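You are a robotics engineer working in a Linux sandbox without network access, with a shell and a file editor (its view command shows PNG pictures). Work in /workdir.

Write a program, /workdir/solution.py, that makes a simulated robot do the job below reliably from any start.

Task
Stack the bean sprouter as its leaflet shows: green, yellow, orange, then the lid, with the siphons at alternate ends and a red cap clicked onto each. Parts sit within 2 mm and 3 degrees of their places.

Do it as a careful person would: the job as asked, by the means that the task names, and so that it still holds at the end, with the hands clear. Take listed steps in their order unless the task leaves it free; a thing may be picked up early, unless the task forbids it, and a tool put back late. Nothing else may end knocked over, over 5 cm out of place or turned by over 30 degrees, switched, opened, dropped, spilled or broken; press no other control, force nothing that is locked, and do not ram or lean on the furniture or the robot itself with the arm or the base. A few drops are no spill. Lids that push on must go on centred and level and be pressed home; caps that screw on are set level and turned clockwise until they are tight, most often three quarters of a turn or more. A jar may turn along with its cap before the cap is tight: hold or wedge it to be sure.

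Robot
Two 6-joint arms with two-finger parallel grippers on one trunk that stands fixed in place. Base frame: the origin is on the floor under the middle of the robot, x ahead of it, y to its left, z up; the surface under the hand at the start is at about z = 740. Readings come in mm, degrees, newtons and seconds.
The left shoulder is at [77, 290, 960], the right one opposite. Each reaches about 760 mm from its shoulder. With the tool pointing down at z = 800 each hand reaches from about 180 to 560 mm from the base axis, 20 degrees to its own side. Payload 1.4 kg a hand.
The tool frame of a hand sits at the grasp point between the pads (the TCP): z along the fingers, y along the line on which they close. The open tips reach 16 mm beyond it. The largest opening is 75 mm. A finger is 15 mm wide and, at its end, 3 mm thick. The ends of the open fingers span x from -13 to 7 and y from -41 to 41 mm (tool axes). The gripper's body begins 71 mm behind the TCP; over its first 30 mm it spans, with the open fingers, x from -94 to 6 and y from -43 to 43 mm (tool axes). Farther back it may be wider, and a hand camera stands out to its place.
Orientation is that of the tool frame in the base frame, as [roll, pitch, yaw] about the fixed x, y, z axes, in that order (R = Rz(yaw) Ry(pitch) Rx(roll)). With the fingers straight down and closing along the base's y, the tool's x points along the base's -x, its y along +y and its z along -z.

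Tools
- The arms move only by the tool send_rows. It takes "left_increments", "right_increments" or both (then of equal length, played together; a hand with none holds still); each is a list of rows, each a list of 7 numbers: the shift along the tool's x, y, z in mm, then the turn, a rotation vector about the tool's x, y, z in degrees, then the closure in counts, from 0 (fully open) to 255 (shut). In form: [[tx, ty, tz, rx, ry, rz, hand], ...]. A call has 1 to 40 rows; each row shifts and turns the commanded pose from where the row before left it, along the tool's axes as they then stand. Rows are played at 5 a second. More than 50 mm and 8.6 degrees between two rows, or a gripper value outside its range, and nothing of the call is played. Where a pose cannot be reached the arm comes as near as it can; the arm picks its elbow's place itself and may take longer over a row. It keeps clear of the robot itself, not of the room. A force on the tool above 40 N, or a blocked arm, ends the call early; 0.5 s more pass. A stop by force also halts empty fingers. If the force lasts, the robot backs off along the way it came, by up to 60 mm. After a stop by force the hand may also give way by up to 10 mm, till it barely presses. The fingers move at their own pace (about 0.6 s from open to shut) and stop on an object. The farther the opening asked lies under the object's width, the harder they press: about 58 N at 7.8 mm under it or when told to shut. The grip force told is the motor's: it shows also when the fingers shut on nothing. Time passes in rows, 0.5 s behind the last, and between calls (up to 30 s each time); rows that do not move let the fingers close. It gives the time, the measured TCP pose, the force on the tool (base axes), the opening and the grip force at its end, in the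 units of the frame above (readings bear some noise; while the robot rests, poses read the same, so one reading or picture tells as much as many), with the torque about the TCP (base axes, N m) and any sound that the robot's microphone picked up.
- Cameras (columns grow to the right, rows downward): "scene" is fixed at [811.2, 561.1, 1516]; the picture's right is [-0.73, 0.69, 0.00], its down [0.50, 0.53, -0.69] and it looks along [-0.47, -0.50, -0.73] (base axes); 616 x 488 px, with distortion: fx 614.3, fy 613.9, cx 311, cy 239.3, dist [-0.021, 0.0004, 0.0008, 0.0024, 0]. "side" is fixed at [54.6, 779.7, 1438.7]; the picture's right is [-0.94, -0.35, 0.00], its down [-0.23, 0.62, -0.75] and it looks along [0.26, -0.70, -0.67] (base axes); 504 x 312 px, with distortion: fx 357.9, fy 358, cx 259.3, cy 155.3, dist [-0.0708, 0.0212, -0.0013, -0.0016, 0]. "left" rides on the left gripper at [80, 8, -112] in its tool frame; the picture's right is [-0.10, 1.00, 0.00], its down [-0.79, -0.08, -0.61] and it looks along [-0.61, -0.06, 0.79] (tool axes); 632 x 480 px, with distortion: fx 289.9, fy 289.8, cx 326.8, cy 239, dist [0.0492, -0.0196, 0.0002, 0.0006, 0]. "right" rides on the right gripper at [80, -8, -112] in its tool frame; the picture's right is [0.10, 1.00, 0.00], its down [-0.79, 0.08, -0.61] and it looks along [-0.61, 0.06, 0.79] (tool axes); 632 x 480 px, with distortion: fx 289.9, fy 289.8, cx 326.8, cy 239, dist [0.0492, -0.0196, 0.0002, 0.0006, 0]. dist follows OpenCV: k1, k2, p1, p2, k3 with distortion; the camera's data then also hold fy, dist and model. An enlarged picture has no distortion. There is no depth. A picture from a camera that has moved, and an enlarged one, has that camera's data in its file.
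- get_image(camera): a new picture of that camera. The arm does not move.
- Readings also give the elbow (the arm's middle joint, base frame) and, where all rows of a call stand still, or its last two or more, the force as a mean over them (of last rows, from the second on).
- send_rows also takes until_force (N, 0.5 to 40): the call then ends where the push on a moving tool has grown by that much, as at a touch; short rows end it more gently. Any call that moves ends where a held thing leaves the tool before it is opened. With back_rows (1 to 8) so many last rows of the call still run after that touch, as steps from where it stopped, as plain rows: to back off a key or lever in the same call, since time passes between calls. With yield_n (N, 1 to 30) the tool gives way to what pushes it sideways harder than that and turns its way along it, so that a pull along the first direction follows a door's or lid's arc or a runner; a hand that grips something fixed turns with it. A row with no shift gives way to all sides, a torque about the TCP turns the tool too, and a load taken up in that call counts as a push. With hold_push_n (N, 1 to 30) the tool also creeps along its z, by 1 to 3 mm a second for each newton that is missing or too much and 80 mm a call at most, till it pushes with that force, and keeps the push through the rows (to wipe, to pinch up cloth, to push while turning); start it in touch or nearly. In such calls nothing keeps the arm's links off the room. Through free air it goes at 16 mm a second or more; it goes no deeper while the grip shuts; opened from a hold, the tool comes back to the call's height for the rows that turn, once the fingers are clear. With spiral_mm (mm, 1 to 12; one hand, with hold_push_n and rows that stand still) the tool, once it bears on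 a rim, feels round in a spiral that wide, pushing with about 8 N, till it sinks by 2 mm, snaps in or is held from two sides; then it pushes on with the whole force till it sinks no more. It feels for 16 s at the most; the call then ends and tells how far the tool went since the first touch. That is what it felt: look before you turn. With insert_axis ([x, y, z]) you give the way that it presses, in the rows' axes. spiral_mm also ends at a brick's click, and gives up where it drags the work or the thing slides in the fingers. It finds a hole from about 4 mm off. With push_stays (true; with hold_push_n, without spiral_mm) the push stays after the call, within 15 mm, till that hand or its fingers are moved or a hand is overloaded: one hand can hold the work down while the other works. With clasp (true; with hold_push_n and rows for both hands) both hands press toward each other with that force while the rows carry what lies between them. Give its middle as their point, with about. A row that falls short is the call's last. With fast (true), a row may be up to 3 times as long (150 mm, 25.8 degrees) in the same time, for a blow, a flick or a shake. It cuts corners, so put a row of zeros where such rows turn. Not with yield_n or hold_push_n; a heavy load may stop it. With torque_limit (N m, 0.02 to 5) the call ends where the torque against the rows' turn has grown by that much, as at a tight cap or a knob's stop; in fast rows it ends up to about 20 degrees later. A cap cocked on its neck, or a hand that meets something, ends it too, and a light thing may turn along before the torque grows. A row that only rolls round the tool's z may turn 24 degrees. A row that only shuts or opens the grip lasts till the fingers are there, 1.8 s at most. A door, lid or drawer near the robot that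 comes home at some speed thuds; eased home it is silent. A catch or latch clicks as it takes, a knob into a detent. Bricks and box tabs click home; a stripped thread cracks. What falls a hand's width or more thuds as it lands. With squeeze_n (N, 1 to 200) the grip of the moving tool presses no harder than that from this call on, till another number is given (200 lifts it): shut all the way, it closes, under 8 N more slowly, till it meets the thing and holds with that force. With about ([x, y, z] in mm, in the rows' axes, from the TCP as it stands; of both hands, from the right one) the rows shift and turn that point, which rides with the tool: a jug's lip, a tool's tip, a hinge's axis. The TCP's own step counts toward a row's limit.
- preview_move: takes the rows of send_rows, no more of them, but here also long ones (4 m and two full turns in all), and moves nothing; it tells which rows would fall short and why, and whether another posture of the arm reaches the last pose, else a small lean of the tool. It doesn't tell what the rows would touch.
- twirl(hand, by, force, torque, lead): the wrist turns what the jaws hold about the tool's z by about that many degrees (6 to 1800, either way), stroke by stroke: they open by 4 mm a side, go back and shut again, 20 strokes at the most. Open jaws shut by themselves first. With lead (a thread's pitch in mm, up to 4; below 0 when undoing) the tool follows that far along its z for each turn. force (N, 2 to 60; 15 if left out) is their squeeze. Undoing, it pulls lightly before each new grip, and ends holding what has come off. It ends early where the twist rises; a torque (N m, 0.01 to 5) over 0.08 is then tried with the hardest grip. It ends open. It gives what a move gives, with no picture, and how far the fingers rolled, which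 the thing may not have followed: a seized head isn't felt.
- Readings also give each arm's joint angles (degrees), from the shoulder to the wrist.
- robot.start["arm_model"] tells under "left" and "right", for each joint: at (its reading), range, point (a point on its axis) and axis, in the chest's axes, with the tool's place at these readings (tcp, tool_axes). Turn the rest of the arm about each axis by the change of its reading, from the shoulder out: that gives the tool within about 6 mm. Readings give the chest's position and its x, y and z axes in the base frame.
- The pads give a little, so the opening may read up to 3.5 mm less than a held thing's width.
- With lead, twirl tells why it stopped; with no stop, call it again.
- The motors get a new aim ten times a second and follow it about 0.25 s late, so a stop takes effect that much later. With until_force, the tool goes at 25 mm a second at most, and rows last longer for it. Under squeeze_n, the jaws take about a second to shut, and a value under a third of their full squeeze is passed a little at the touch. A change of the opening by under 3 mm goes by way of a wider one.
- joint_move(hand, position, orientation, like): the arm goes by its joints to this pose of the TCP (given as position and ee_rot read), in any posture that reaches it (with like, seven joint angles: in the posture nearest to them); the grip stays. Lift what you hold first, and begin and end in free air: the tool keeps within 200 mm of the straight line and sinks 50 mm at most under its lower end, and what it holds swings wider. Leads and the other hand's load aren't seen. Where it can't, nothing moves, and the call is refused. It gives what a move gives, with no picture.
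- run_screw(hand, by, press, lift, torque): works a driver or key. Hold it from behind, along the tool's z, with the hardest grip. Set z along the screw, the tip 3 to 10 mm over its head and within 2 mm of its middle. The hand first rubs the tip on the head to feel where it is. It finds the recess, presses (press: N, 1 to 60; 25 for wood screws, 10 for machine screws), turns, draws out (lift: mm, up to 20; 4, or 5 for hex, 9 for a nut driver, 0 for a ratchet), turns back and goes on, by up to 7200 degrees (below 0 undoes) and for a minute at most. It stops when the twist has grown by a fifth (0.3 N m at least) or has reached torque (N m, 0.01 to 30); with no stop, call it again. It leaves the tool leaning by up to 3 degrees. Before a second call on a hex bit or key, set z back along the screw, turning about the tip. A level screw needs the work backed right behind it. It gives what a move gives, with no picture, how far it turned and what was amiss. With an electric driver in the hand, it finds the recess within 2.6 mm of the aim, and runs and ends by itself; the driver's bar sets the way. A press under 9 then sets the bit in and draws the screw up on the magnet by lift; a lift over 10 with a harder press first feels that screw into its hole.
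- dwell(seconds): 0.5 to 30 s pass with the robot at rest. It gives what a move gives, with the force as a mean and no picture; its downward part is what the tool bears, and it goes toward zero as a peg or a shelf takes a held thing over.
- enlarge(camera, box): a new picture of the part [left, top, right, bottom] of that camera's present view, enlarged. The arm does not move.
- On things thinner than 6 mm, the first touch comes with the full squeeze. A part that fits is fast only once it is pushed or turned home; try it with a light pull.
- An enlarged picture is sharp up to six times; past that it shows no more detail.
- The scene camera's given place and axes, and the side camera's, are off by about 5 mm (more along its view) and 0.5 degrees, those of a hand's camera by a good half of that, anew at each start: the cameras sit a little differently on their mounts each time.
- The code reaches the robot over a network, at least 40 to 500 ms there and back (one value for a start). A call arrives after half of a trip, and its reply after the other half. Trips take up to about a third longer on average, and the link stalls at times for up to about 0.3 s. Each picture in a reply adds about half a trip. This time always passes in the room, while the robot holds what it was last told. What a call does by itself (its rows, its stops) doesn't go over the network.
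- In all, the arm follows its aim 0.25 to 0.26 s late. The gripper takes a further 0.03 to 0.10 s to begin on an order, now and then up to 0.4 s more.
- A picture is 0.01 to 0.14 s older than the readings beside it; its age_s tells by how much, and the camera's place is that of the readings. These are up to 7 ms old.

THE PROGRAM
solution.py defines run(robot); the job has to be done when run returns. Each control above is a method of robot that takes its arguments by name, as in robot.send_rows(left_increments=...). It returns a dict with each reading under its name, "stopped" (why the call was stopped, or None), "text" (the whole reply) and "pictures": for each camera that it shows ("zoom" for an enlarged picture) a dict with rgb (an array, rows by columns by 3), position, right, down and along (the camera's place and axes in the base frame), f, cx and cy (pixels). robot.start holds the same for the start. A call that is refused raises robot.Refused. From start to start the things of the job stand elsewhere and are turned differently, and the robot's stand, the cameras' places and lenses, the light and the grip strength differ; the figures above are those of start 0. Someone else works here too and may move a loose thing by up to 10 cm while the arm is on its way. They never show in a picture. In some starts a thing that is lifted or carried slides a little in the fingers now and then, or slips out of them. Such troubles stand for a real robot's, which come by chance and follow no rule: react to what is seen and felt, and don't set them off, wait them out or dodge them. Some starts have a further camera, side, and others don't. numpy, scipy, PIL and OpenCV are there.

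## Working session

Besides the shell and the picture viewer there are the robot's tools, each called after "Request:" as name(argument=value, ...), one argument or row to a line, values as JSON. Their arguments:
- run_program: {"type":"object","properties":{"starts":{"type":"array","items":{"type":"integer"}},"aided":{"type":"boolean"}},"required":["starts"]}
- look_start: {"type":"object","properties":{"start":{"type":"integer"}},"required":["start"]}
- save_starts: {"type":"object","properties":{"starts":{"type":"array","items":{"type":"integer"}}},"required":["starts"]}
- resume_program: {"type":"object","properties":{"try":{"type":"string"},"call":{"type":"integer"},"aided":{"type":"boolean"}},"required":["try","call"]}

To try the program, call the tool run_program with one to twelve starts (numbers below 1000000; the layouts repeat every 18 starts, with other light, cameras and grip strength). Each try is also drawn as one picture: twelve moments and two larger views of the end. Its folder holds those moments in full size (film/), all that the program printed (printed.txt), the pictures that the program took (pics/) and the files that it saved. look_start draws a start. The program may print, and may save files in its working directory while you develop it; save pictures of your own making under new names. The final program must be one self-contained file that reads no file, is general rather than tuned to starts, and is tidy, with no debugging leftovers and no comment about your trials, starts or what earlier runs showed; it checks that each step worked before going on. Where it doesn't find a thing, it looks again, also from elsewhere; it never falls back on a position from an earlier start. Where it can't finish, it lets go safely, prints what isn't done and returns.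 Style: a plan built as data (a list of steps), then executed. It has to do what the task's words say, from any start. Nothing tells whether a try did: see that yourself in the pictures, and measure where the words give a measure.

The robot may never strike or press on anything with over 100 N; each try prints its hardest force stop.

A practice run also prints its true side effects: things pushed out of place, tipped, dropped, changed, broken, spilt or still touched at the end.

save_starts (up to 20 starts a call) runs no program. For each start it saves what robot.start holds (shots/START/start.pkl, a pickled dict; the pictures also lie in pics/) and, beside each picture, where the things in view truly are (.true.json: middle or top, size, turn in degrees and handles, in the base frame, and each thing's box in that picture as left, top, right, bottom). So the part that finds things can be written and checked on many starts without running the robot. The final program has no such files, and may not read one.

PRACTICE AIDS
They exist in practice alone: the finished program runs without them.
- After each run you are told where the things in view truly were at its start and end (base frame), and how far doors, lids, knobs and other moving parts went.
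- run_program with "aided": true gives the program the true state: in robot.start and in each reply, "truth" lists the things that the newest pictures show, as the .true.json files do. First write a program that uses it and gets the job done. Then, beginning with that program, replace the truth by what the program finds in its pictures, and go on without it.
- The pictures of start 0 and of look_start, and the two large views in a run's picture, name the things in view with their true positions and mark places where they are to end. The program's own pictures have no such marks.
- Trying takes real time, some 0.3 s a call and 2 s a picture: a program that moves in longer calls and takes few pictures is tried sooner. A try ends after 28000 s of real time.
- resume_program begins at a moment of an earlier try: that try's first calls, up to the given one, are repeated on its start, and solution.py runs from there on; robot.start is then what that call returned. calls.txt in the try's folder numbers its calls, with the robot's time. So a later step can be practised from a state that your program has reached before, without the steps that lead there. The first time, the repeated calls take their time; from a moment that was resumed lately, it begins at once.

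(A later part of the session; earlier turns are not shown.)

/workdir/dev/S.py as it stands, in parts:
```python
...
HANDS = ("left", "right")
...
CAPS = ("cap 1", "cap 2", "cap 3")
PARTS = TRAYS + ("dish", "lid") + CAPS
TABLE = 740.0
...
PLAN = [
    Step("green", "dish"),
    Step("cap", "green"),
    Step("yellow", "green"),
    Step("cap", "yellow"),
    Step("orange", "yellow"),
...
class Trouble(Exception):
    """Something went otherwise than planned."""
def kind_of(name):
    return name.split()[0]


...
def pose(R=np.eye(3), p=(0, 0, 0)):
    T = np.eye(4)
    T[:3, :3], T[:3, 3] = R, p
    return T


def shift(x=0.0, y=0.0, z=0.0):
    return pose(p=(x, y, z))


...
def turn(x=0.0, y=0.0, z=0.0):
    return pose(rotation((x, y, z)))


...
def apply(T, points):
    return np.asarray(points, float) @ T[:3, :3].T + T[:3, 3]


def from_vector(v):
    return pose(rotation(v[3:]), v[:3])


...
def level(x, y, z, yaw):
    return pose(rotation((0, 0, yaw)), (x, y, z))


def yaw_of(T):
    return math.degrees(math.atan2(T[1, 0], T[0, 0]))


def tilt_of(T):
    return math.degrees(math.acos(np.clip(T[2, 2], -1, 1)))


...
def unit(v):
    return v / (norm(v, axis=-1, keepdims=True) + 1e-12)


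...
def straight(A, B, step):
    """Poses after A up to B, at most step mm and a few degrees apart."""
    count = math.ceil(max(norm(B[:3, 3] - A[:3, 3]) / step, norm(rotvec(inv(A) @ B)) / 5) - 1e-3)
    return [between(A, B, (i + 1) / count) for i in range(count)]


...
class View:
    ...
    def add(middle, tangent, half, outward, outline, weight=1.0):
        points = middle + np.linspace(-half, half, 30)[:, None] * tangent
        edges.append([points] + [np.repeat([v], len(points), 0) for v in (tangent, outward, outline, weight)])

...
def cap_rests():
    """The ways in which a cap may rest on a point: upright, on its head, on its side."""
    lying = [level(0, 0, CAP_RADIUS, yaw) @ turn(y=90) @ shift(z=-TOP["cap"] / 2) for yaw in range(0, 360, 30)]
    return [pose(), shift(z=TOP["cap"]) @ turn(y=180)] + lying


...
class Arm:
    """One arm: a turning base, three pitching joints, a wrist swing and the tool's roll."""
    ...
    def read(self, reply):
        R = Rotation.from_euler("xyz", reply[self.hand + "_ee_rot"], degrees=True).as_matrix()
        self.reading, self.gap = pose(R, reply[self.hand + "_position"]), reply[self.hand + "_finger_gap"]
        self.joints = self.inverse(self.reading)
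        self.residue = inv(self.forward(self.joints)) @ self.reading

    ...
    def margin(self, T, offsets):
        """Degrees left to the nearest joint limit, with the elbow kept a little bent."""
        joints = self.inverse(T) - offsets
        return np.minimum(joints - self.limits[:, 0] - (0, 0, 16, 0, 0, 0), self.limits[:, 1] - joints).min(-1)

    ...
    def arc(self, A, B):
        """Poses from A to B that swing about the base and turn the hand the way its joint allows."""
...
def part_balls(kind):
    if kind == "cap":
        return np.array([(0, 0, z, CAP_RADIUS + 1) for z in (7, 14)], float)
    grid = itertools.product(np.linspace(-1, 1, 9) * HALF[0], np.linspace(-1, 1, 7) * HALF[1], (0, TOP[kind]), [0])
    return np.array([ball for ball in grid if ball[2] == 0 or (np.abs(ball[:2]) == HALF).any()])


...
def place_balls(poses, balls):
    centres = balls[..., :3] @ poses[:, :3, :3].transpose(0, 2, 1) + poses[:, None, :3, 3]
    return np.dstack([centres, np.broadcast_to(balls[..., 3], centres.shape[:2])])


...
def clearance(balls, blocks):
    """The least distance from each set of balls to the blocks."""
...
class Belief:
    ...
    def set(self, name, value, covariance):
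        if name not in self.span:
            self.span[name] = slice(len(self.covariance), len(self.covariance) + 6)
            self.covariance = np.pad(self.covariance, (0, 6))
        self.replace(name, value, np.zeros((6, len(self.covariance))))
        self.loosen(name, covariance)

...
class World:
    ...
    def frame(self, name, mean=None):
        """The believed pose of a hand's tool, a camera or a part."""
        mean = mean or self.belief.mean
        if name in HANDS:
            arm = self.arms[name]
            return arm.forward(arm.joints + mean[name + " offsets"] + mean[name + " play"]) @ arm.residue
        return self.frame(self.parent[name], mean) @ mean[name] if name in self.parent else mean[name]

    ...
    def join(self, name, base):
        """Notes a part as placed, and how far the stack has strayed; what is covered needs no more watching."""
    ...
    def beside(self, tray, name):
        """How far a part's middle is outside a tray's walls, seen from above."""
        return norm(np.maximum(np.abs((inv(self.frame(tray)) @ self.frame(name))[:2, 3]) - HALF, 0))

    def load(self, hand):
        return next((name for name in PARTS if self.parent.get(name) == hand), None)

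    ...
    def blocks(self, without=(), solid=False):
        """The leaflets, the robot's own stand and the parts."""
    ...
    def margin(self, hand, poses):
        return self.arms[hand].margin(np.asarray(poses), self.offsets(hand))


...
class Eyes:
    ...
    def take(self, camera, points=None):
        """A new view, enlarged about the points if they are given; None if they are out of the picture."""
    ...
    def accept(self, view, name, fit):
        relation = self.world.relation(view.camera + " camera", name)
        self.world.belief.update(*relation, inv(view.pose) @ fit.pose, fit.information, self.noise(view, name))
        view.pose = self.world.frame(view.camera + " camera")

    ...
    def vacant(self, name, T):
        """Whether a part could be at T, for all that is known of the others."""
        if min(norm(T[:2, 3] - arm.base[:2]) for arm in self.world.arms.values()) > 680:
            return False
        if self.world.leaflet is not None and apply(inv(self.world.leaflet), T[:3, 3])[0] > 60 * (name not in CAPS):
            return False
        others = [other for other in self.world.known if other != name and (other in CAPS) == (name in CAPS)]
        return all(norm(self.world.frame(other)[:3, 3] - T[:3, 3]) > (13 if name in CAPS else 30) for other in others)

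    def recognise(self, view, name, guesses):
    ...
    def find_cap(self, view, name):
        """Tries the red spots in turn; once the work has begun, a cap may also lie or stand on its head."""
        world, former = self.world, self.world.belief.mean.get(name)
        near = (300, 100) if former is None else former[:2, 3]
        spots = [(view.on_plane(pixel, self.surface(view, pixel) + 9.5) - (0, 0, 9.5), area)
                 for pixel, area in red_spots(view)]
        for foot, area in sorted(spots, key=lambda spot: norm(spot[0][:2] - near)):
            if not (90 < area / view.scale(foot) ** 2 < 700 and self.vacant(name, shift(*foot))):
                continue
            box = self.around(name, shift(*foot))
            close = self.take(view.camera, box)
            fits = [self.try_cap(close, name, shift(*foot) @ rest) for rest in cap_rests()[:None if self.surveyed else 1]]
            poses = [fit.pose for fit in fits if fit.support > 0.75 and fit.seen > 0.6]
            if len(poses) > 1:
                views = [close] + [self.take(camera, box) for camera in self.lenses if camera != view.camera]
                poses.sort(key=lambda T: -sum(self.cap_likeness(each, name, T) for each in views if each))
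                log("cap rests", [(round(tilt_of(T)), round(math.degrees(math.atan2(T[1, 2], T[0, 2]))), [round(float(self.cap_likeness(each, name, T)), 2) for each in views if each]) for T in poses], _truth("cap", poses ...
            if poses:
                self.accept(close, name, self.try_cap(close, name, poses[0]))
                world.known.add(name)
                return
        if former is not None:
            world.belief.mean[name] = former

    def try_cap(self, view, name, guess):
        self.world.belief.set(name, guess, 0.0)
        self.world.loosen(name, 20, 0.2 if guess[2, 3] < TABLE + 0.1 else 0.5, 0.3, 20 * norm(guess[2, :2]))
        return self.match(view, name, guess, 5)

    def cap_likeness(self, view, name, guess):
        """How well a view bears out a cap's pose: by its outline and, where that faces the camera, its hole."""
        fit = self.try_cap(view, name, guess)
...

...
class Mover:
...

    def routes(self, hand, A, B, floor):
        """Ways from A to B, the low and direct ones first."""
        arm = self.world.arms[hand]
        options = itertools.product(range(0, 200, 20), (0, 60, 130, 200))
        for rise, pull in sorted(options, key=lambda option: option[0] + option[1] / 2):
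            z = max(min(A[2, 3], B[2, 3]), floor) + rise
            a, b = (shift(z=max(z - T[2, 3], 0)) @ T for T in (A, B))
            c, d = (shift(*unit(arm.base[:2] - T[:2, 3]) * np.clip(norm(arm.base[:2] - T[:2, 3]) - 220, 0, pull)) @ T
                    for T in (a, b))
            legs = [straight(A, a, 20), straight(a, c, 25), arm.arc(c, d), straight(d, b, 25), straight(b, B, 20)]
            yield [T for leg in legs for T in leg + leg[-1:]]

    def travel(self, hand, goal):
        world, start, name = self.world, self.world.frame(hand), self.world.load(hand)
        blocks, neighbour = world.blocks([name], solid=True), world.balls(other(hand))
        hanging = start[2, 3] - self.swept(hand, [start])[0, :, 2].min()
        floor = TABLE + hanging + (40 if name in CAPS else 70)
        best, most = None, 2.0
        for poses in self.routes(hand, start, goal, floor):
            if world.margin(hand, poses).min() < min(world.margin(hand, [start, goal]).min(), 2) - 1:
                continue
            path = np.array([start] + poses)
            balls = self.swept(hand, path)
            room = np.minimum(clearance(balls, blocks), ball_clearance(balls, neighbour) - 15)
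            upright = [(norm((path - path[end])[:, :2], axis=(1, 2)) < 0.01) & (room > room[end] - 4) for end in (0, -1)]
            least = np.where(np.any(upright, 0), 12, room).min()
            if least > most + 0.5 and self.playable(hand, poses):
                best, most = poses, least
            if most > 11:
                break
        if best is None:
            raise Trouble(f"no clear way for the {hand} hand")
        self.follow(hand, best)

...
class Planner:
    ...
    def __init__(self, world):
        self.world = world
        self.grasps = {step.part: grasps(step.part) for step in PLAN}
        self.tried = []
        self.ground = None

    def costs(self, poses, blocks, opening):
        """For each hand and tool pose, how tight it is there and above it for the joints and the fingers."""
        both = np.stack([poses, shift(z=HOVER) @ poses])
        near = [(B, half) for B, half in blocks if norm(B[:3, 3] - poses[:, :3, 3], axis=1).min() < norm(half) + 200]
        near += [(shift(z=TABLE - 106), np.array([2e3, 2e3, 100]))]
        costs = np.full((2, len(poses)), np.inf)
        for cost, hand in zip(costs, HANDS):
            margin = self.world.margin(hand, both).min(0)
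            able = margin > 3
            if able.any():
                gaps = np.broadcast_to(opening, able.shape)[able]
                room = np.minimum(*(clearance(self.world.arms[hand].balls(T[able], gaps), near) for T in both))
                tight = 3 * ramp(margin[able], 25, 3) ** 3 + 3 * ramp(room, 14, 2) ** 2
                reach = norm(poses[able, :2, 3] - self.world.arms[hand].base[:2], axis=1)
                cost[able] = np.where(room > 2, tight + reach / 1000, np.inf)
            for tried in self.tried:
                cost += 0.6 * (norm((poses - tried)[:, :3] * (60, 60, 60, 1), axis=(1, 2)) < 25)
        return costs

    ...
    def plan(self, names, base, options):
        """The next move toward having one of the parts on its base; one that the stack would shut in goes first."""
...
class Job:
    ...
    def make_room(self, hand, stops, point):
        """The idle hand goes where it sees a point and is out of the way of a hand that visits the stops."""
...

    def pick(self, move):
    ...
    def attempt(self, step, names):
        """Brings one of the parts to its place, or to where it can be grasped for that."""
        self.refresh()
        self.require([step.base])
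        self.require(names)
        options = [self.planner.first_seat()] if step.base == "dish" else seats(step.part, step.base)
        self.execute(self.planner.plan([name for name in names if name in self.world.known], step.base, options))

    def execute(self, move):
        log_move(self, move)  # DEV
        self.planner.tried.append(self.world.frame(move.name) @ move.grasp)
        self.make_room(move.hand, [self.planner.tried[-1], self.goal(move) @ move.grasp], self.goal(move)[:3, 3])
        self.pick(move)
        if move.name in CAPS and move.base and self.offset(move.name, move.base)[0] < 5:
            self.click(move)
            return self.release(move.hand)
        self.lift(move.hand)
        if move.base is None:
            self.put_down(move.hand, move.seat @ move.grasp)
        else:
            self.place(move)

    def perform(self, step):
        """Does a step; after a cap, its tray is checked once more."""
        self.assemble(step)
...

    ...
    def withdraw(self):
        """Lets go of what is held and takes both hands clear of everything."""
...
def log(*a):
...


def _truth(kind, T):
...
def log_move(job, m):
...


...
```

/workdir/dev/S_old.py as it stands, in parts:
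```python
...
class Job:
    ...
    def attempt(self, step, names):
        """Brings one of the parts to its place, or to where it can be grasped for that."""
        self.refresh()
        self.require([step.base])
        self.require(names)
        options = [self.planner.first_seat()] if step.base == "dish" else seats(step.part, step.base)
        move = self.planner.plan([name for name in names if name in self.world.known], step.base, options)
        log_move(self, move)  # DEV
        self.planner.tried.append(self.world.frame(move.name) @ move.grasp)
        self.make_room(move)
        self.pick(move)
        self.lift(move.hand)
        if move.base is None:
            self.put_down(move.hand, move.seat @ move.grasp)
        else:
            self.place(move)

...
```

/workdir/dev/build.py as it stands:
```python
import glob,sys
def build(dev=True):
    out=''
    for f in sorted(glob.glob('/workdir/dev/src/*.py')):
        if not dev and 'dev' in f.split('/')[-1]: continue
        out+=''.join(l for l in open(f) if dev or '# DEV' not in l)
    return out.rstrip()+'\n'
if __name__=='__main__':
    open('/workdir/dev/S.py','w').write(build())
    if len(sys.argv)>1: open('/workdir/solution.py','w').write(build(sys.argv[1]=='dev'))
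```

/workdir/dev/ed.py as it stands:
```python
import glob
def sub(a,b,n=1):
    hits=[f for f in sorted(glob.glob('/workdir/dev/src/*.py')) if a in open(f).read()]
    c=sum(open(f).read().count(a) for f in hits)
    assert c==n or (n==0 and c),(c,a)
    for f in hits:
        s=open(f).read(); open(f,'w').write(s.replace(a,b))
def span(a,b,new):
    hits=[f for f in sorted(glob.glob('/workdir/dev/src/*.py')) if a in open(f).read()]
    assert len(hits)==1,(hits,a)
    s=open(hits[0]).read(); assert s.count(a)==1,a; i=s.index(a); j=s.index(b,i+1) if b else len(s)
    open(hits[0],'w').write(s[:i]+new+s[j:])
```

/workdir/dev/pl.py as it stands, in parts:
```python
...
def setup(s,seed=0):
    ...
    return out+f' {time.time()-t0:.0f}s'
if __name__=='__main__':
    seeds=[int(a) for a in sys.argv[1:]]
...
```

```bash
cd /workdir; for r in 24_14 24_13; do echo == $r; W=330 dev/lg $r | grep -E "MOVE|PRINT|cap rests|grasp miss" | sed -E 's/ base .* lean/ lean/; s/ off .*//; s/^([0-9]+ cap rests \[(\([^)]*\) ?){1,3}).*true/\1 true/' | cut -c1-190 | head -42; done
```

```text
== 24_14
19 PRINT topple cap 1 0 14.8
19 MOVE cap 1 left cost 14.8 lean 28 q [52 46 105 45 113 -52] [19 23 140 2 52 -66] to [315.6 122.8 747.3]
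28 grasp miss [-0.1 -1 0.1 -0.1 -0.1 -0.3]
45 PRINT topple cap 2 0 15.3
45 MOVE cap 2 left cost 15.3 lean 28 q [26 35 130 11 62 100] [39 24 145 -27 77 -16] to [323.3 45.2 747.3]
53 PRINT topple cap 2 not seen where expected
62 PRINT topple cap 2 0 14.9
62 MOVE cap 2 left cost 14.9 lean 28 q [55 46 105 37 117 -73] [36 24 145 -26 75 -19] to [332.1 57.8 747.2]
72 grasp miss [-0.6 -0.3 0.6 -0.1 0.1 0]
89 cap rests [(90 120 [0.99 0.79 0.03 1.3]) (90 120 [0.99 0.79 0.02 1.3]) (90 120 [1 0.79 0.02 1.29])  true [326 61 748] 28 tilt 89 err [0.6 1 -2.2]
91 PRINT topple cap 3 0 17.6
91 MOVE cap 3 left cost 17.6 lean 28 q [42 56 84 54 66 58] [38 28 133 -8 60 -44] to [307 16.4 747.3]
101 grasp miss [-0.7 1.1 0.6 0.3 0 0]
121 cap rests [(90 88 [1 0.9 1.37 1.34]) (90 89 [0.99 0.91 1.37 1.34]) (90 88 [1 0.91 1.37 1.33])  true [305 22 748] 179 tilt 88 err [1.4 1.8 -1.8]
123 MOVE green left cost 0.7 lean 0 q [-12 24 126 29 90 79] [34 36 95 48 90 -53] to [443.7 121.5 777.8]
140 grasp miss [0.1 -0.6 -0.9 0 -0.3 0.3]
179 MOVE cap 2 left cost 4.1 lean 50 q [37 25 145 -28 75 -18] [-9 36 133 17 55 79] to [328.7 205.9 740.3]
191 grasp miss [2.1 -1 -0.5 0.1 0.5 -0.1]
214 cap rests [(0 -49 [1 0 1 0.98]) (90 -89 [0.9 0 0.17 0.96]) (90 -89 [0.9 0 0.16 0.96])  true [337 202 750] 117 tilt 0 err [-4.8 8.7 -1.5]
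215 MOVE cap 2 left cost 1.7 lean 0 q [10 23 133 24 90 100] [22 45 81 54 90 -20] to [439.2 164.1 789.6]
224 grasp miss [-0.7 0.3 0.4 -0.2 -0.2 0.1]
273 MOVE yellow right cost 2 lean 20 q [29 51 79 34 78 -34] [51 59 46 60 77 -41] to [441.2 123.2 813.6]
282 grasp miss [-0.6 -1.3 -1 0.2 -0.1 0.1]
323 MOVE cap 1 left cost 3.6 lean 63 q [48 51 95 55 108 -39] [21 23 140 0 53 -64] to [315.5 125.1 740.8]
332 grasp miss [-2.2 -0.2 0.5 -0.2 -0.2 -0.2]
350 MOVE cap 1 left cost 14.5 lean 147 q [28 19 148 -15 73 -28] [8 33 140 1 55 100] to [316.1 136.8 755.2]
359 grasp miss [0.7 -0.3 -0.2 0.1 0 0.2]
377 cap rests [(90 -91 [0.89 0 0.96 1]) (90 -91 [0.89 0 0.95 1]) (90 -91 [0.89 0 0.93 1])  true [317 129 748] -177 tilt 88 err [-1.4 5.9 0]
379 MOVE cap 1 right cost 4.2 lean 50 q [54 45 101 -1 68 -28] [23 79 40 66 54 81] to [467.1 18.2 740.3]
388 grasp miss [1.2 0.5 1 -0.1 0.3 -0.3]
408 cap rests [(90 90 [0.49 0.38 0.61 0]) (90 90 [0.39 0.38 0.42 0]) (90 -90 [0.28 0.29 0.44 0])  true [305 22 748] 179 tilt 88 err [0.2 5.5 -0.7]
410 MOVE cap 3 left cost 3.6 lean 50 q [38 28 135 -11 60 -43] [10 32 143 -3 55 102] to [305.2 119.3 740.3]
424 grasp miss [-1.3 0.9 1.4 0 0 0.4]
445 cap rests [(0 173 [1 0 0.97 0.8]) (180 -15 [0.6 0 0.31 0.5]) true [306 110 750] 37 tilt 0 err [-2.4 5.6 0.5]
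460 cap rests [(0 -54 [0.94 0 0.95 0]) (180 90 [0.57 0 0.49 0]) true [467 12 750] 95 tilt 0 err [0 8.7 -0.9]
462 MOVE cap 1 left cost 4.9 lean 20 q [46 73 44 68 109 -73] [17 33 99 40 72 112] to [444.4 84.8 825.7]
464 PRINT cap onto yellow: no clear way for the left hand
467 MOVE cap 1 left cost 5.5 lean 20 q [46 73 44 68 109 -73] [17 33 99 40 72 112] to [444.5 84.9 825.7]
467 PRINT cap onto yellow: no clear way for the left hand
470 MOVE cap 1 left cost 5.9 lean 0 q [38 71 42 67 90 -52] [24 42 77 61 90 88] to [444.5 84.9 825.7]
472 PRINT cap onto yellow: no clear way for the left hand
475 MOVE cap 1 left cost 6 lean 20 q [46 73 44 68 109 -73] [17 33 99 40 72 112] to [444.8 85.1 825.7]
== 24_13
19 PRINT topple cap 1 0 15.0
19 MOVE cap 1 left cost 15 lean 28 q [51 46 104 33 118 -82] [24 45 98 42 50 -98] to [376.9 59.6 747.3]
28 grasp miss [0.6 0 0.1 -0.3 -0.1 -0.1]
40 PRINT topple cap 1 has left the fingers
47 cap rests [(90 55 [0.95 0 1.27 0.67]) (90 55 [0.93 0 1.27 0.68]) (90 55 [0.94 0 1.27 0.67])  true [379 76 748] -34 tilt 88 err [8.4 -0.8 -1.7]
49 PRINT topple cap 2 0 15.1
49 MOVE cap 2 left cost 15.1 lean 28 q [46 41 116 44 109 -41] [-6 23 139 23 50 -98] to [307.3 235.1 747.3]
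58 grasp miss [-1.7 0.4 0.9 -0.1 -0.4 0.1]
76 cap rests [(90 90 [0.78 0 1.36 0.7]) (90 90 [0.78 0 1.36 0.69]) (90 90 [0.78 0 1.34 0.66])  true [299 242 748] -175 tilt 88 err [9.4 -0.2 -0.8]
78 PRINT topple cap 2 90 5.4
78 MOVE cap 2 right cost 5.4 lean 130 q [62 62 69 13 72 -22] [66 58 85 42 126 -83] to [360.5 25.9 760.7]
87 grasp miss [0 0.3 1.8 0 0.1 -0.3]
105 cap rests [(180 -52 [1.27 0 1.4 1.36]) (0 136 [0.85 0 1 0.92]) true [347 28 750] 175 tilt 180 err [9.3 -1.8 -1.9]
107 PRINT topple cap 3 0 15.2
107 MOVE cap 3 left cost 15.2 lean 28 q [49 64 68 55 117 -75] [24 44 101 16 54 -60] to [440.7 37.6 747.3]
116 grasp miss [-0.9 -0.1 0.6 0 -0.3 0.3]
134 cap rests [(90 90 [0.98 0 1.29 1]) (90 90 [0.98 0 1.3 0.96]) (90 90 [0.98 0 1.29 0.97])  true [430 39 748] -180 tilt 90 err [10.4 1.2 -0.8]
136 MOVE green left cost 0.6 lean 0 q [-10 13 143 24 90 -77] [20 46 78 56 90 23] to [434.3 200.1 777.8]
147 grasp miss [0.1 0.9 -0.1 0 0 0]
178 MOVE cap 1 left cost 14.6 lean 90 q [40 43 99 38 90 -85] [30 53 79 49 90 30] to [419.4 70.1 750.9]
189 grasp miss [0.6 0.9 -1.5 0 0.1 -0.1]
206 cap rests [(90 -179 [0.87 0 0.95 0]) (90 -179 [0.86 0 0.95 0]) (90 -179 [0.85 0 0.94 0]) true [397 68 748] 91 tilt 89 err [11.2 2.8 -1.5]
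208 MOVE cap 1 right cost 3.9 lean 50 q [54 50 92 12 121 45] [67 67 65 53 126 -81] to [366.4 72.3 740.3]
217 grasp miss [1.3 0.5 0.2 -0.4 0.5 0]
237 cap rests [(90 90 [0.69 0.65 0.71 0.21]) (90 90 [0.69 0.63 0.71 0.21]) (90 90 [0.69 0.62 0.71 0.21])  true [430 39 748] -180 tilt 90 err [11.3 1.6 -1.7]
239 MOVE cap 2 left cost 14.6 lean 152 q [60 44 108 25 118 -95] [38 29 133 -21 76 -17] to [352.7 38.6 755.1]
249 grasp miss [-1.2 0.2 -0.3 -0.2 -0.3 0.1]
266 cap rests [(90 -61 [0.57 0 0.91 1.31]) (90 -61 [0.57 0 0.91 1.31]) (90 -61 [0.56 0 0.89 1.31])  true [346 34 748] -152 tilt 90 err [10.8 0.8 -0.8]
269 MOVE cap 2 right cost 3 lean 50 q [38 48 93 32 51 -78] [63 57 85 40 126 -86] to [374.5 20.4 740.3]
279 grasp miss [0.8 0.3 0.2 -0.3 0.1 0.4]
299 cap rests [(0 134 [1 0 1 1]) (180 -66 [0.47 0 0.6 0.51]) true [362 21 750] 158 tilt 0 err [10.8 -0.9 -1.9]
301 MOVE cap 2 left cost 2 lean 0 q [43 54 77 49 90 -17] [19 40 89 51 90 -97] to [475.3 204.1 790]
313 grasp miss [-0.7 -0.5 0.2 -0.1 -0.1 0]
316 PRINT cap onto green: cap 2 has left the fingers
321 cap rests [(90 -65 [0.9 0 0 1.23]) (90 -65 [0.9 0 0 1.22]) (90 -65 [0.9 0 0 1.2]) true [373 6 748] -160 tilt 88 err [10.2 1.5 0.3]
323 MOVE cap 1 left cost 15 lean 90 q [38 61 64 55 90 -51] [39 52 79 48 90 -21] to [397.5 46.7 751]
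355 grasp miss [0.3 -0.5 0.2 -0.2 -0.2 -0.3]
373 cap rests [(90 121 [0.98 0 1.27 0.05]) (90 121 [0.99 0 1.29 0.02]) (90 121 [0.99 0 1.27 0.02]) true [382 54 748] -149 tilt 90 err [10.9 2.1 -1]
387 cap rests [(0 168 [0.99 0 0.99 0.99]) (180 -21 [0.51 0 0.65 0.59]) true [358 67 750] -94 tilt 0 err [12.4 -1.3 -1.8]
389 MOVE cap 3 left cost 2 lean 0 q [35 48 89 43 90 20] [19 40 89 51 90 -98] to [475.1 202.8 789.4]
398 grasp miss [1.2 -0.5 -0.6 0.1 0.1 0.1]
438 MOVE yellow left cost 2.2 lean 20 q [22 67 48 47 97 19] [10 43 74 58 71 -76] to [434.1 200.8 813.8]
```

```bash
cd /workdir; W=200 dev/lg 24_14 460 580 'fit#|loosen|cap rests' | sed -E 's/ base .* lean/ lean/; s/ off .*//' | cut -c1-140 | head -70
```

```text
462 missing set()
462 MOVE cap 1 left cost 4.9 lean 20 q [46 73 44 68 109 -73] [17 33 99 40 72 112] to [444.4 84.8 825.7]
462 watch right 383 dist 490 elev 0.61 frame 0.03
464 rows right 9 [244.9 -111.6 1070.2] F [-1 -0.5 -1.6] gap 28.3 
464 PRINT cap onto yellow: no clear way for the left hand
467 MOVE cap 1 left cost 5.5 lean 20 q [46 73 44 68 109 -73] [17 33 99 40 72 112] to [444.5 84.9 825.7]
467 watch right 315 dist 489 elev 0.61 frame 0.0
467 PRINT cap onto yellow: no clear way for the left hand
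470 MOVE cap 1 left cost 5.9 lean 0 q [38 71 42 67 90 -52] [24 42 77 61 90 88] to [444.5 84.9 825.7]
470 watch right 377 dist 463 elev 0.64 frame 0.0
472 rows right 8 [411.7 -157.4 1065] F [0.5 -0.4 0.7] gap 28.3 
472 PRINT cap onto yellow: no clear way for the left hand
475 MOVE cap 1 left cost 6 lean 20 q [46 73 44 68 109 -73] [17 33 99 40 72 112] to [444.8 85.1 825.7]
475 watch right 382 dist 466 elev 0.44 frame 0.0
477 rows right 8 [272.7 -151.4 1006.3] F [2.4 -1.2 1.3] gap 28.3 
477 PRINT cap onto yellow: no clear way for the left hand
480 MOVE cap 1 left cost 6.5 lean 0 q [38 71 42 67 90 -52] [24 42 77 61 90 88] to [444.8 85.2 825.7]
480 watch right 375 dist 463 elev 0.64 frame 0.0
482 rows right 8 [411.7 -152 1062.6] F [1.6 -0.3 1.9] gap 28.3 
482 PRINT cap onto yellow: no clear way for the left hand
485 MOVE cap 1 left cost 6.3 lean 20 q [46 73 44 68 109 -73] [17 33 99 41 71 111] to [444.2 85.2 825.8]
485 watch right 383 dist 466 elev 0.44 frame 0.0
487 rows right 8 [274 -151.3 1007.2] F [0.4 0.3 0.6] gap 28.3 
487 PRINT cap onto yellow: no clear way for the left hand
490 MOVE cap 1 left cost 6.9 lean 20 q [46 73 44 68 109 -73] [17 33 99 41 71 111] to [444.2 85.2 825.8]
490 watch right 329 dist 466 elev 0.44 frame 0.0
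490 PRINT cap onto yellow: no clear way for the left hand
493 MOVE cap 1 right cost 5.8 lean 20 q [27 72 46 63 70 87] [25 69 53 60 70 84] to [467.4 -3.8 740]
493 watch left 288 dist 389 elev 0.45 frame 0.0
497 rows left 37 [557 179.8 888.8] F [-4.6 0.1 -0.3] gap 37.7 
499 rows right 25 [468.4 7.8 789] F [-5 -2.1 0.5] gap 37.4 
501 rows right 2 [467.5 12.6 788.7] F [-0.1 0.2 0.6] gap 37.4 
503 rows right 6 [464.6 14.1 763.6] F [-2.8 -1 1.1] gap 37.4 
504 rows right 1 [466.8 13.6 762.7] F [-4.1 -2.2 1.2] gap 37.4 
505 grasp miss [-0.4 -1.1 -1.5 0.1 -0.3 -0.1]
506 rows right 1 [465.5 13.3 761] F [2.3 1.8 -1.2] gap 14.3 
508 rows right 9 [464.4 12.9 810.3] F [0.9 -0.2 -1.4] gap 14.3 
509 watch left 294 dist 382 elev 0.4 frame 0.0
511 rows right 3 [465.9 -11.2 803.1] F [2.3 -0.4 -0.3] gap 14.3 
513 rows right 2 [467 -10.9 792.9] F [-2.4 -0.9 0.7] gap 14.3 
514 rows right 1 [465.5 -11.8 786.9] F [4.1 1.9 -1.1] gap 14.3 
515 rows right 1 [466.5 -10.8 789.6] F [-0.5 -0.2 -0.6] gap 14.3 
516 rows right 10 [466.9 -11.1 763.5] F [-0.6 0 0.5] gap 14.3 
517 rows right 2 [467.3 -11.5 759.8] F [-0.4 0.8 3.2] gap 14.3 
518 rows right 1 [467.2 -11.6 759.5] F [0 -0.1 0.9] gap 27.3 
519 rows right 6 [466.3 -10.6 798.7] F [0.3 0.4 -0.8] gap 27.3 
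526 MOVE cap 1 left cost 1.7 lean 0 q [41 66 52 62 90 -94] [24 42 78 60 90 88] to [444.4 85.1 825.7]
526 watch right 441 dist 450 elev 0.46 frame 0.0
528 rows right 27 [351.1 -174 1010.3] F [0.6 0.8 -0.6] gap 27.3 
530 rows left 33 [466.6 -20.9 804.1] F [-5.2 3.2 0.1] gap 37.7 
532 rows left 3 [467.2 -21 793.1] F [-3.2 3.8 0.9] gap 37.7 
533 rows left 1 [469.3 -23.2 794.4] F [-3.8 2.3 0.1] gap 37.7 
534 rows left 1 [468 -21.6 792.4] F [0.9 -1 0] gap 37.7 
536 rows left 5 [468.6 -22.6 770.8] F [0.3 0.6 2.3] gap 37.7 
537 rows left 1 [467.8 -23 768.1] F [-2.4 1.6 0.5] gap 37.7 
538 grasp miss [-0.8 0.2 0.2 0 0 0.1]
539 rows left 1 [467.6 -22.8 766.5] F [2.8 -3.3 0.6] gap 14.8 
541 rows left 9 [467.9 -23.5 814.7] F [2.2 -2.5 -0.8] gap 14.7 
543 PRINT cap onto yellow: no clear way for the left hand
543 watch right 316 dist 361 elev 0.41 frame 0.0
545 rows right 6 [350.8 -174.7 891.7] F [-0.3 0 0.9] gap 27.3 
547 rows left 2 [467.1 -21.7 804.4] F [-3.5 4.1 -0.1] gap 14.7 
549 rows left 2 [468.2 -22.2 794.3] F [-3.9 4.3 0.9] gap 14.7 
550 rows left 10 [468.6 -22.5 767.6] F [-0.3 0.2 1.1] gap 14.7 
551 rows left 1 [468.4 -22.2 765.2] F [-3.4 3 2.5] gap 14.7 
552 rows left 1 [468.5 -22.5 765] F [-0.7 0.3 1.4] gap 27.7 
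553 rows left 6 [468.1 -22 803.6] F [0.6 -0.4 -1] gap 27.7 
560 MOVE cap 1 left cost 2.3 lean 0 q [41 66 53 61 90 -94] [24 42 78 60 90 88] to [444.1 85.4 825.8]
560 watch right 427 dist 451 elev 0.45 frame 0.0
562 rows right 6 [351.3 -174.9 1007.3] F [2.1 -1 1.1] gap 27.3 
```

```bash
cd /workdir/dev; python3 - <<'EOF'
from ed import *
span("    def routes(self, hand, A, B, floor):","    def travel(","""    def routes(self, hand, A, B, floor):
        \"\"\"Ways from A to B that rise, draw in or swerve at both ends; the low and direct ones come first.\"\"\"
        arm = self.world.arms[hand]
        options = np.array(list(itertools.product(range(0, 200, 20), (0, 60, 130, 200), (0, -60, 60), (0, 0.5, 0.8, 1))))
        for rise, pull, swerve, slant in options[np.argsort(np.abs(options) @ (1, 0.5, 2, 150), kind="stable")]:
            bends = []
            for T in (A, B):
                up = max(max(min(A[2, 3], B[2, 3]), floor) + rise - T[2, 3], 0)
                x, y = arm.base[:2] - T[:2, 3]
                step = apply(turn(z=math.degrees(math.atan2(y, x))), (np.clip(math.hypot(x, y) - 220, 0, pull), swerve, up))
                bends += [shift(z=(1 - slant) * up) @ T, shift(*step) @ T]
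            a, c, b, d = bends
            if self.world.margin(hand, bends).min() > min(self.world.margin(hand, [A, B]).min(), 2) - 1:
                legs = [straight(A, a, 20), straight(a, c, 25), arm.arc(c, d), straight(d, b, 25), straight(b, B, 20)]
                yield [T for leg in legs for T in leg + leg[-1:]]

""")
sub("for yaw in range(0, 360, 30)]\n    return [pose()","for yaw in range(0, 360, 45)]\n    return [pose()")
span("            poses = [fit.pose for fit in fits if fit.support > 0.75","        if former is not None:\n            world.belief.mean[name] = former\n\n    def try_cap","""            if not any(fit.support > 0.75 and fit.seen > 0.6 for fit in fits):
                continue
            poses = [fit.pose for fit in fits if fit.support > 0.45]
            if len(poses) > 1:
                views = [close] + [self.take(camera, box) for camera in self.lenses if camera != view.camera]
                poses.sort(key=lambda T: -sum(self.cap_likeness(each, name, T) for each in views if each))
                log("cap rests", [(round(tilt_of(T)), round(math.degrees(math.atan2(T[1, 2], T[0, 2]))), [round(float(self.cap_likeness(each, name, T)), 2) for each in views if each]) for T in poses[:4]], _truth("cap", poses[0]))  # DEV
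            self.accept(close, name, self.try_cap(close, name, poses[0]))
            world.known.add(name)
            return
""")
sub("""        return all(norm(self.world.frame(other)[:3, 3] - T[:3, 3]) > (13 if name in CAPS else 30) for other in others)
""","""        return all(norm((self.world.frame(rival) - T) @ (0, 0, 10, 1)) > (13 if name in CAPS else 30) for rival in rivals)
""")
sub("others = [other for other in self.world.known if other != name and (other in CAPS) == (name in CAPS)]","rivals = [rival for rival in self.world.known if rival != name and (rival in CAPS) == (name in CAPS)]")
sub("""            for tried in self.tried:
                cost += 0.6 * (norm((poses - tried)[:, :3] * (60, 60, 60, 1), axis=(1, 2)) < 25)
""","""            for T in self.failed[hand]:
                alike = norm((poses - T)[:, :3, :3], axis=(1, 2)) < 0.5
                cost += (0.6 + 0.6 * alike) * (norm((poses - T)[:, :3, 3], axis=1) < 25)
""")
sub("self.tried = []","self.failed = {hand: [] for hand in HANDS}")
span("        self.execute(self.planner.plan(","        self.pick(move)","""        move = self.planner.plan([name for name in names if name in self.world.known], step.base, options)
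        self.planner.failed[move.hand].append(self.world.frame(move.name) @ move.grasp)
        self.execute(move)
        self.planner.failed[move.hand].pop()

    def execute(self, move):
        log_move(self, move)  # DEV
        goal = self.goal(move)
        self.make_room(move.hand, [self.world.frame(move.name) @ move.grasp, goal @ move.grasp], goal[:3, 3])
""")
EOF
python3 build.py; cat > kin.py <<'EOF'
# kinematic-only run of the whole job with disturbances
from pl import *
import S, io, contextlib
class Fake:
    Refused=KeyError
    def __init__(s,st):
        s.start=st; s.T={h:Arm(st,h).reading for h in HANDS}; s.gap={h:75. for h in HANDS}; s.n=0
    def reply(s):
        r={'stopped':None,'text':''}
        for h in HANDS:
            r[h+'_position']=s.T[h][:3,3]; r[h+'_ee_rot']=Rotation.from_matrix(s.T[h][:3,:3]).as_euler('xyz',degrees=True); r[h+'_finger_gap']=s.gap[h]
        return r
    def send_rows(s,**k):
        (key,rows),=k.items(); h=key.split('_')[0]; s.n+=1
        for r in rows:
            assert norm(r[:3])<=50 and norm(r[3:6])<=8.6,r
            s.T[h]=s.T[h]@from_vector(np.array(r[:6])); s.gap[h]=max(75*(1-r[6]/255),s.job.world.arms[h].width)
        return s.reply()
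    def preview_move(s,**k): return s.reply()
def sim(a):
    s,seed=a; st,w,p=setup(s,seed); rng=np.random.default_rng(seed*100+s); t0=time.time()
    if w.leaflet is None: w.leaflet=level(w.frame('dish')[0,3]+170,150,TABLE,0)
    R=Fake(st); job=Job(R); R.job=job; job.world=job.eyes.world=job.mover.world=w; job.planner=p
    def look(*a): w.known|=set(PARTS); return {n:True for n in PARTS}
    job.eyes.look=job.eyes.scan=look
    def drop(n,T):
        if n not in CAPS or T[2,2]>.8: return level(*T[:2,3],TABLE,yaw_of(T))
        m=apply(T,(0,0,10)); return shift(*m[:2],TABLE)@(cap_rests()[1] if T[2,2]<-.8 else turn(z=math.degrees(math.atan2(T[1,2],T[0,2])))@cap_rests()[2])
    pd=job.put_down
    def put_down(h,t): n=w.load(h); pd(h,t); w.belief.mean[n]=drop(n,w.frame(n))
    job.put_down=put_down
    ex=job.execute; moves=[]; done=set()
    def execute(m):
        if seed and m.name not in done and rng.random()<.35:
            done.add(m.name); k=kind_of(m.name)
            for _ in range(50):
                T=shift(*(rng.uniform(40,100)*unit(rng.normal(size=2))))@w.frame(m.name)@turn(z=rng.uniform(-30,30))
                if clearance(place_balls(T[None],part_balls(k)),w.blocks([m.name],True))[0]>10 and min(norm(T[:2,3]-a.base[:2]) for a in w.arms.values())<(600 if k!='cap' else 530) and T[0,3]>200:
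                    w.belief.mean[m.name]=T@(cap_rests()[rng.integers(10)] if k=='cap' and rng.random()<.4 else pose()); break
            moves.append('~'); raise Trouble('moved')
        moves.append(f'{m.name[0]}{m.hand[0].upper()}{m.cost:.0f}'+('' if m.base else '>')); ex(m)
    job.execute=execute
    o=io.StringIO()
    with contextlib.redirect_stdout(o):
        try:
            for step in PLAN: job.perform(step)
        except Trouble as e:
            print('FAIL'); pickle.dump((w,p,step),open(f'/tmp/kin_{s}_{seed}.pkl','wb'))
        job.withdraw()
    L=[l for l in o.getvalue().split('\n') if l and 'moved' not in l]
    return f'{s}/{seed} {" ".join(moves)} {time.time()-t0:.0f}s',{l:L.count(l) for l in L}
if __name__=='__main__':
    seeds=range(int(sys.argv[1]),int(sys.argv[2])); n=0
    with Pool(2) as P:
        for r,L in P.imap(sim,[(s,k) for k in seeds for s in range(18)]):
            n+=1
            if L: print(r,L,flush=True)
    print(n,'runs',r)
EOF
export OMP_NUM_THREADS=1 OPENBLAS_NUM_THREADS=1; time python3 kin.py 0 3
```

```text
0/0 gL1 cL2 44s {'cap onto green: no grasp brings cap 1 nearer to its place': 13, 'FAIL': 1}
1/0 gL1 cR3 34s {'cap onto green: no grasp brings cap 3 nearer to its place': 13, 'FAIL': 1}
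2/0 gL1 cL2 23s {'cap onto green: no grasp brings cap 1 nearer to its place': 13, 'FAIL': 1}
3/0 gL1 cL2 38s {'cap onto green: no grasp brings cap 3 nearer to its place': 13, 'FAIL': 1}
4/0 gL1 cL2 34s {'cap onto green: no grasp brings cap 2 nearer to its place': 13, 'FAIL': 1}
5/0 gL1 cL3 35s {'cap onto green: no grasp brings cap 1 nearer to its place': 13, 'FAIL': 1}
6/0 gL1 cL2 34s {'cap onto green: no grasp brings cap 1 nearer to its place': 13, 'FAIL': 1}
7/0 gL2 cR2 35s {'cap onto green: no grasp brings cap 3 nearer to its place': 13, 'FAIL': 1}
8/0 gL1 cL1 47s {'cap onto green: no grasp brings cap 1 nearer to its place': 13, 'FAIL': 1}
9/0 gL1 cL1 33s {'cap onto green: no grasp brings cap 2 nearer to its place': 13, 'FAIL': 1}
10/0 gL1 cL2 42s {'cap onto green: no grasp brings cap 1 nearer to its place': 13, 'FAIL': 1}
11/0 gL1 cL2 32s {'cap onto green: no grasp brings cap 3 nearer to its place': 13, 'FAIL': 1}
12/0 gL1 cL6 47s {'cap onto green: no grasp brings cap 2 nearer to its place': 13, 'FAIL': 1}
13/0 gL1 cL2 40s {'cap onto green: no grasp brings cap 1 nearer to its place': 13, 'FAIL': 1}
14/0 gL1 cL1 33s {'cap onto green: no grasp brings cap 1 nearer to its place': 13, 'FAIL': 1}
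15/0 gL1 cL2 45s {'cap onto green: no grasp brings cap 3 nearer to its place': 13, 'FAIL': 1}
16/0 gL1 cL5 34s {'cap onto green: no grasp brings cap 3 nearer to its place': 13, 'FAIL': 1}
17/0 gL1 cR2 43s {'cap onto green: no grasp brings cap 1 nearer to its place': 13, 'FAIL': 1}
0/1 gL1 cL2 47s {'cap onto green: no grasp brings cap 1 nearer to its place': 13, 'FAIL': 1}
1/1 gL1 cR3 37s {'cap onto green: no grasp brings cap 3 nearer to its place': 13, 'FAIL': 1}
2/1 ~ gL2 ~ cL2 24s {'cap onto green: no grasp brings cap 3 nearer to its place': 12, 'FAIL': 1}
3/1 ~ gL1 ~ ~ cL1 39s {'cap onto green: no grasp brings cap 1 nearer to its place': 11, 'FAIL': 1}
4/1 gL1 cL2 37s {'cap onto green: no grasp brings cap 2 nearer to its place': 13, 'FAIL': 1}
5/1 gL1 cL3 38s {'cap onto green: no grasp brings cap 1 nearer to its place': 13, 'FAIL': 1}
6/1 gL1 ~ ~ cL4 32s {'cap onto green: no grasp brings cap 3 nearer to its place': 11, 'FAIL': 1}
7/1 gL2 cR2 36s {'cap onto green: no grasp brings cap 3 nearer to its place': 13, 'FAIL': 1}
8/1 gL1 cL1 47s {'cap onto green: no grasp brings cap 1 nearer to its place': 13, 'FAIL': 1}
9/1 gL1 cL1 32s {'cap onto green: no grasp brings cap 2 nearer to its place': 13, 'FAIL': 1}
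10/1 gL1 cL2 40s {'cap onto green: no grasp brings cap 1 nearer to its place': 13, 'FAIL': 1}
11/1 ~ gL1 ~ cL3 29s {'cap onto green: no grasp brings cap 3 nearer to its place': 12, 'FAIL': 1}
Still running in the background as job /tmp/bash_jobs.1000/ccec4de2ec84 (pid 6372).
```

```bash
kill -- -$(cat /tmp/bash_jobs.1000/ccec4de2ec84/pid); cd /workdir/dev; sed -i "s/^    job.execute=execute/    job.execute=execute; job.click=lambda m:setattr(w,'clicked',True) or True/" kin.py; export OMP_NUM_THREADS=1 OPENBLAS_NUM_THREADS=1; time timeout 550 python3 kin.py 0 4 | cut -c1-250 | head -30
```

```text
17/0 gL1 cR2 yR1 cR3 oL1 cR7 cL6> cR2 lR2 11s {'cap onto orange: no clear way for the right hand': 1}
15/3 gL1 cL2 ~ yR1 cL2 oL1 ~ 11s {'cap onto orange: no grasp brings cap 2 nearer to its place': 13, 'FAIL': 1}
72 runs 17/3 gL1 ~ cR3 yR1 cR3 ~ oL1 cL14> cL3> cR2 ~ lR1 9s
real	4m18.629s
user	8m22.551s
sys	0m0.445s
```

```bash
cd /workdir/dev; python3 - <<'EOF'
from kin import *
w,p,step=pickle.load(open('/tmp/kin_15_3.pkl','rb'))
print(w.frame('cap 2')[:3].round(1), w.beside('orange','cap 2'), w.frame('orange')[:3,3], yaw_of(w.frame('orange')))
st,w,p=setup(17); print({n:w.frame(n)[:2,3] for n in PARTS},yaw_of(w.frame('dish')))
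EOF
cd ..; python3 dev/build.py dev
```

```text
[[  0.8   0.6  -0.  357. ]
 [  0.6  -0.8  -0.   13.7]
 [ -0.    0.   -1.  761. ]] 21.123958507018756 [452.34  56.57 850.  ] 0.9981095774891323
{'green': array([289., 234.]), 'yellow': array([ 479., -204.]), 'orange': array([465., 296.]), 'dish': array([384.,  -4.]), 'lid': array([ 319., -210.]), 'cap 1': array([253., 107.]), 'cap 2': array([195.,  48.]), 'cap 3': array([205.,  -5.])} -63.0
```

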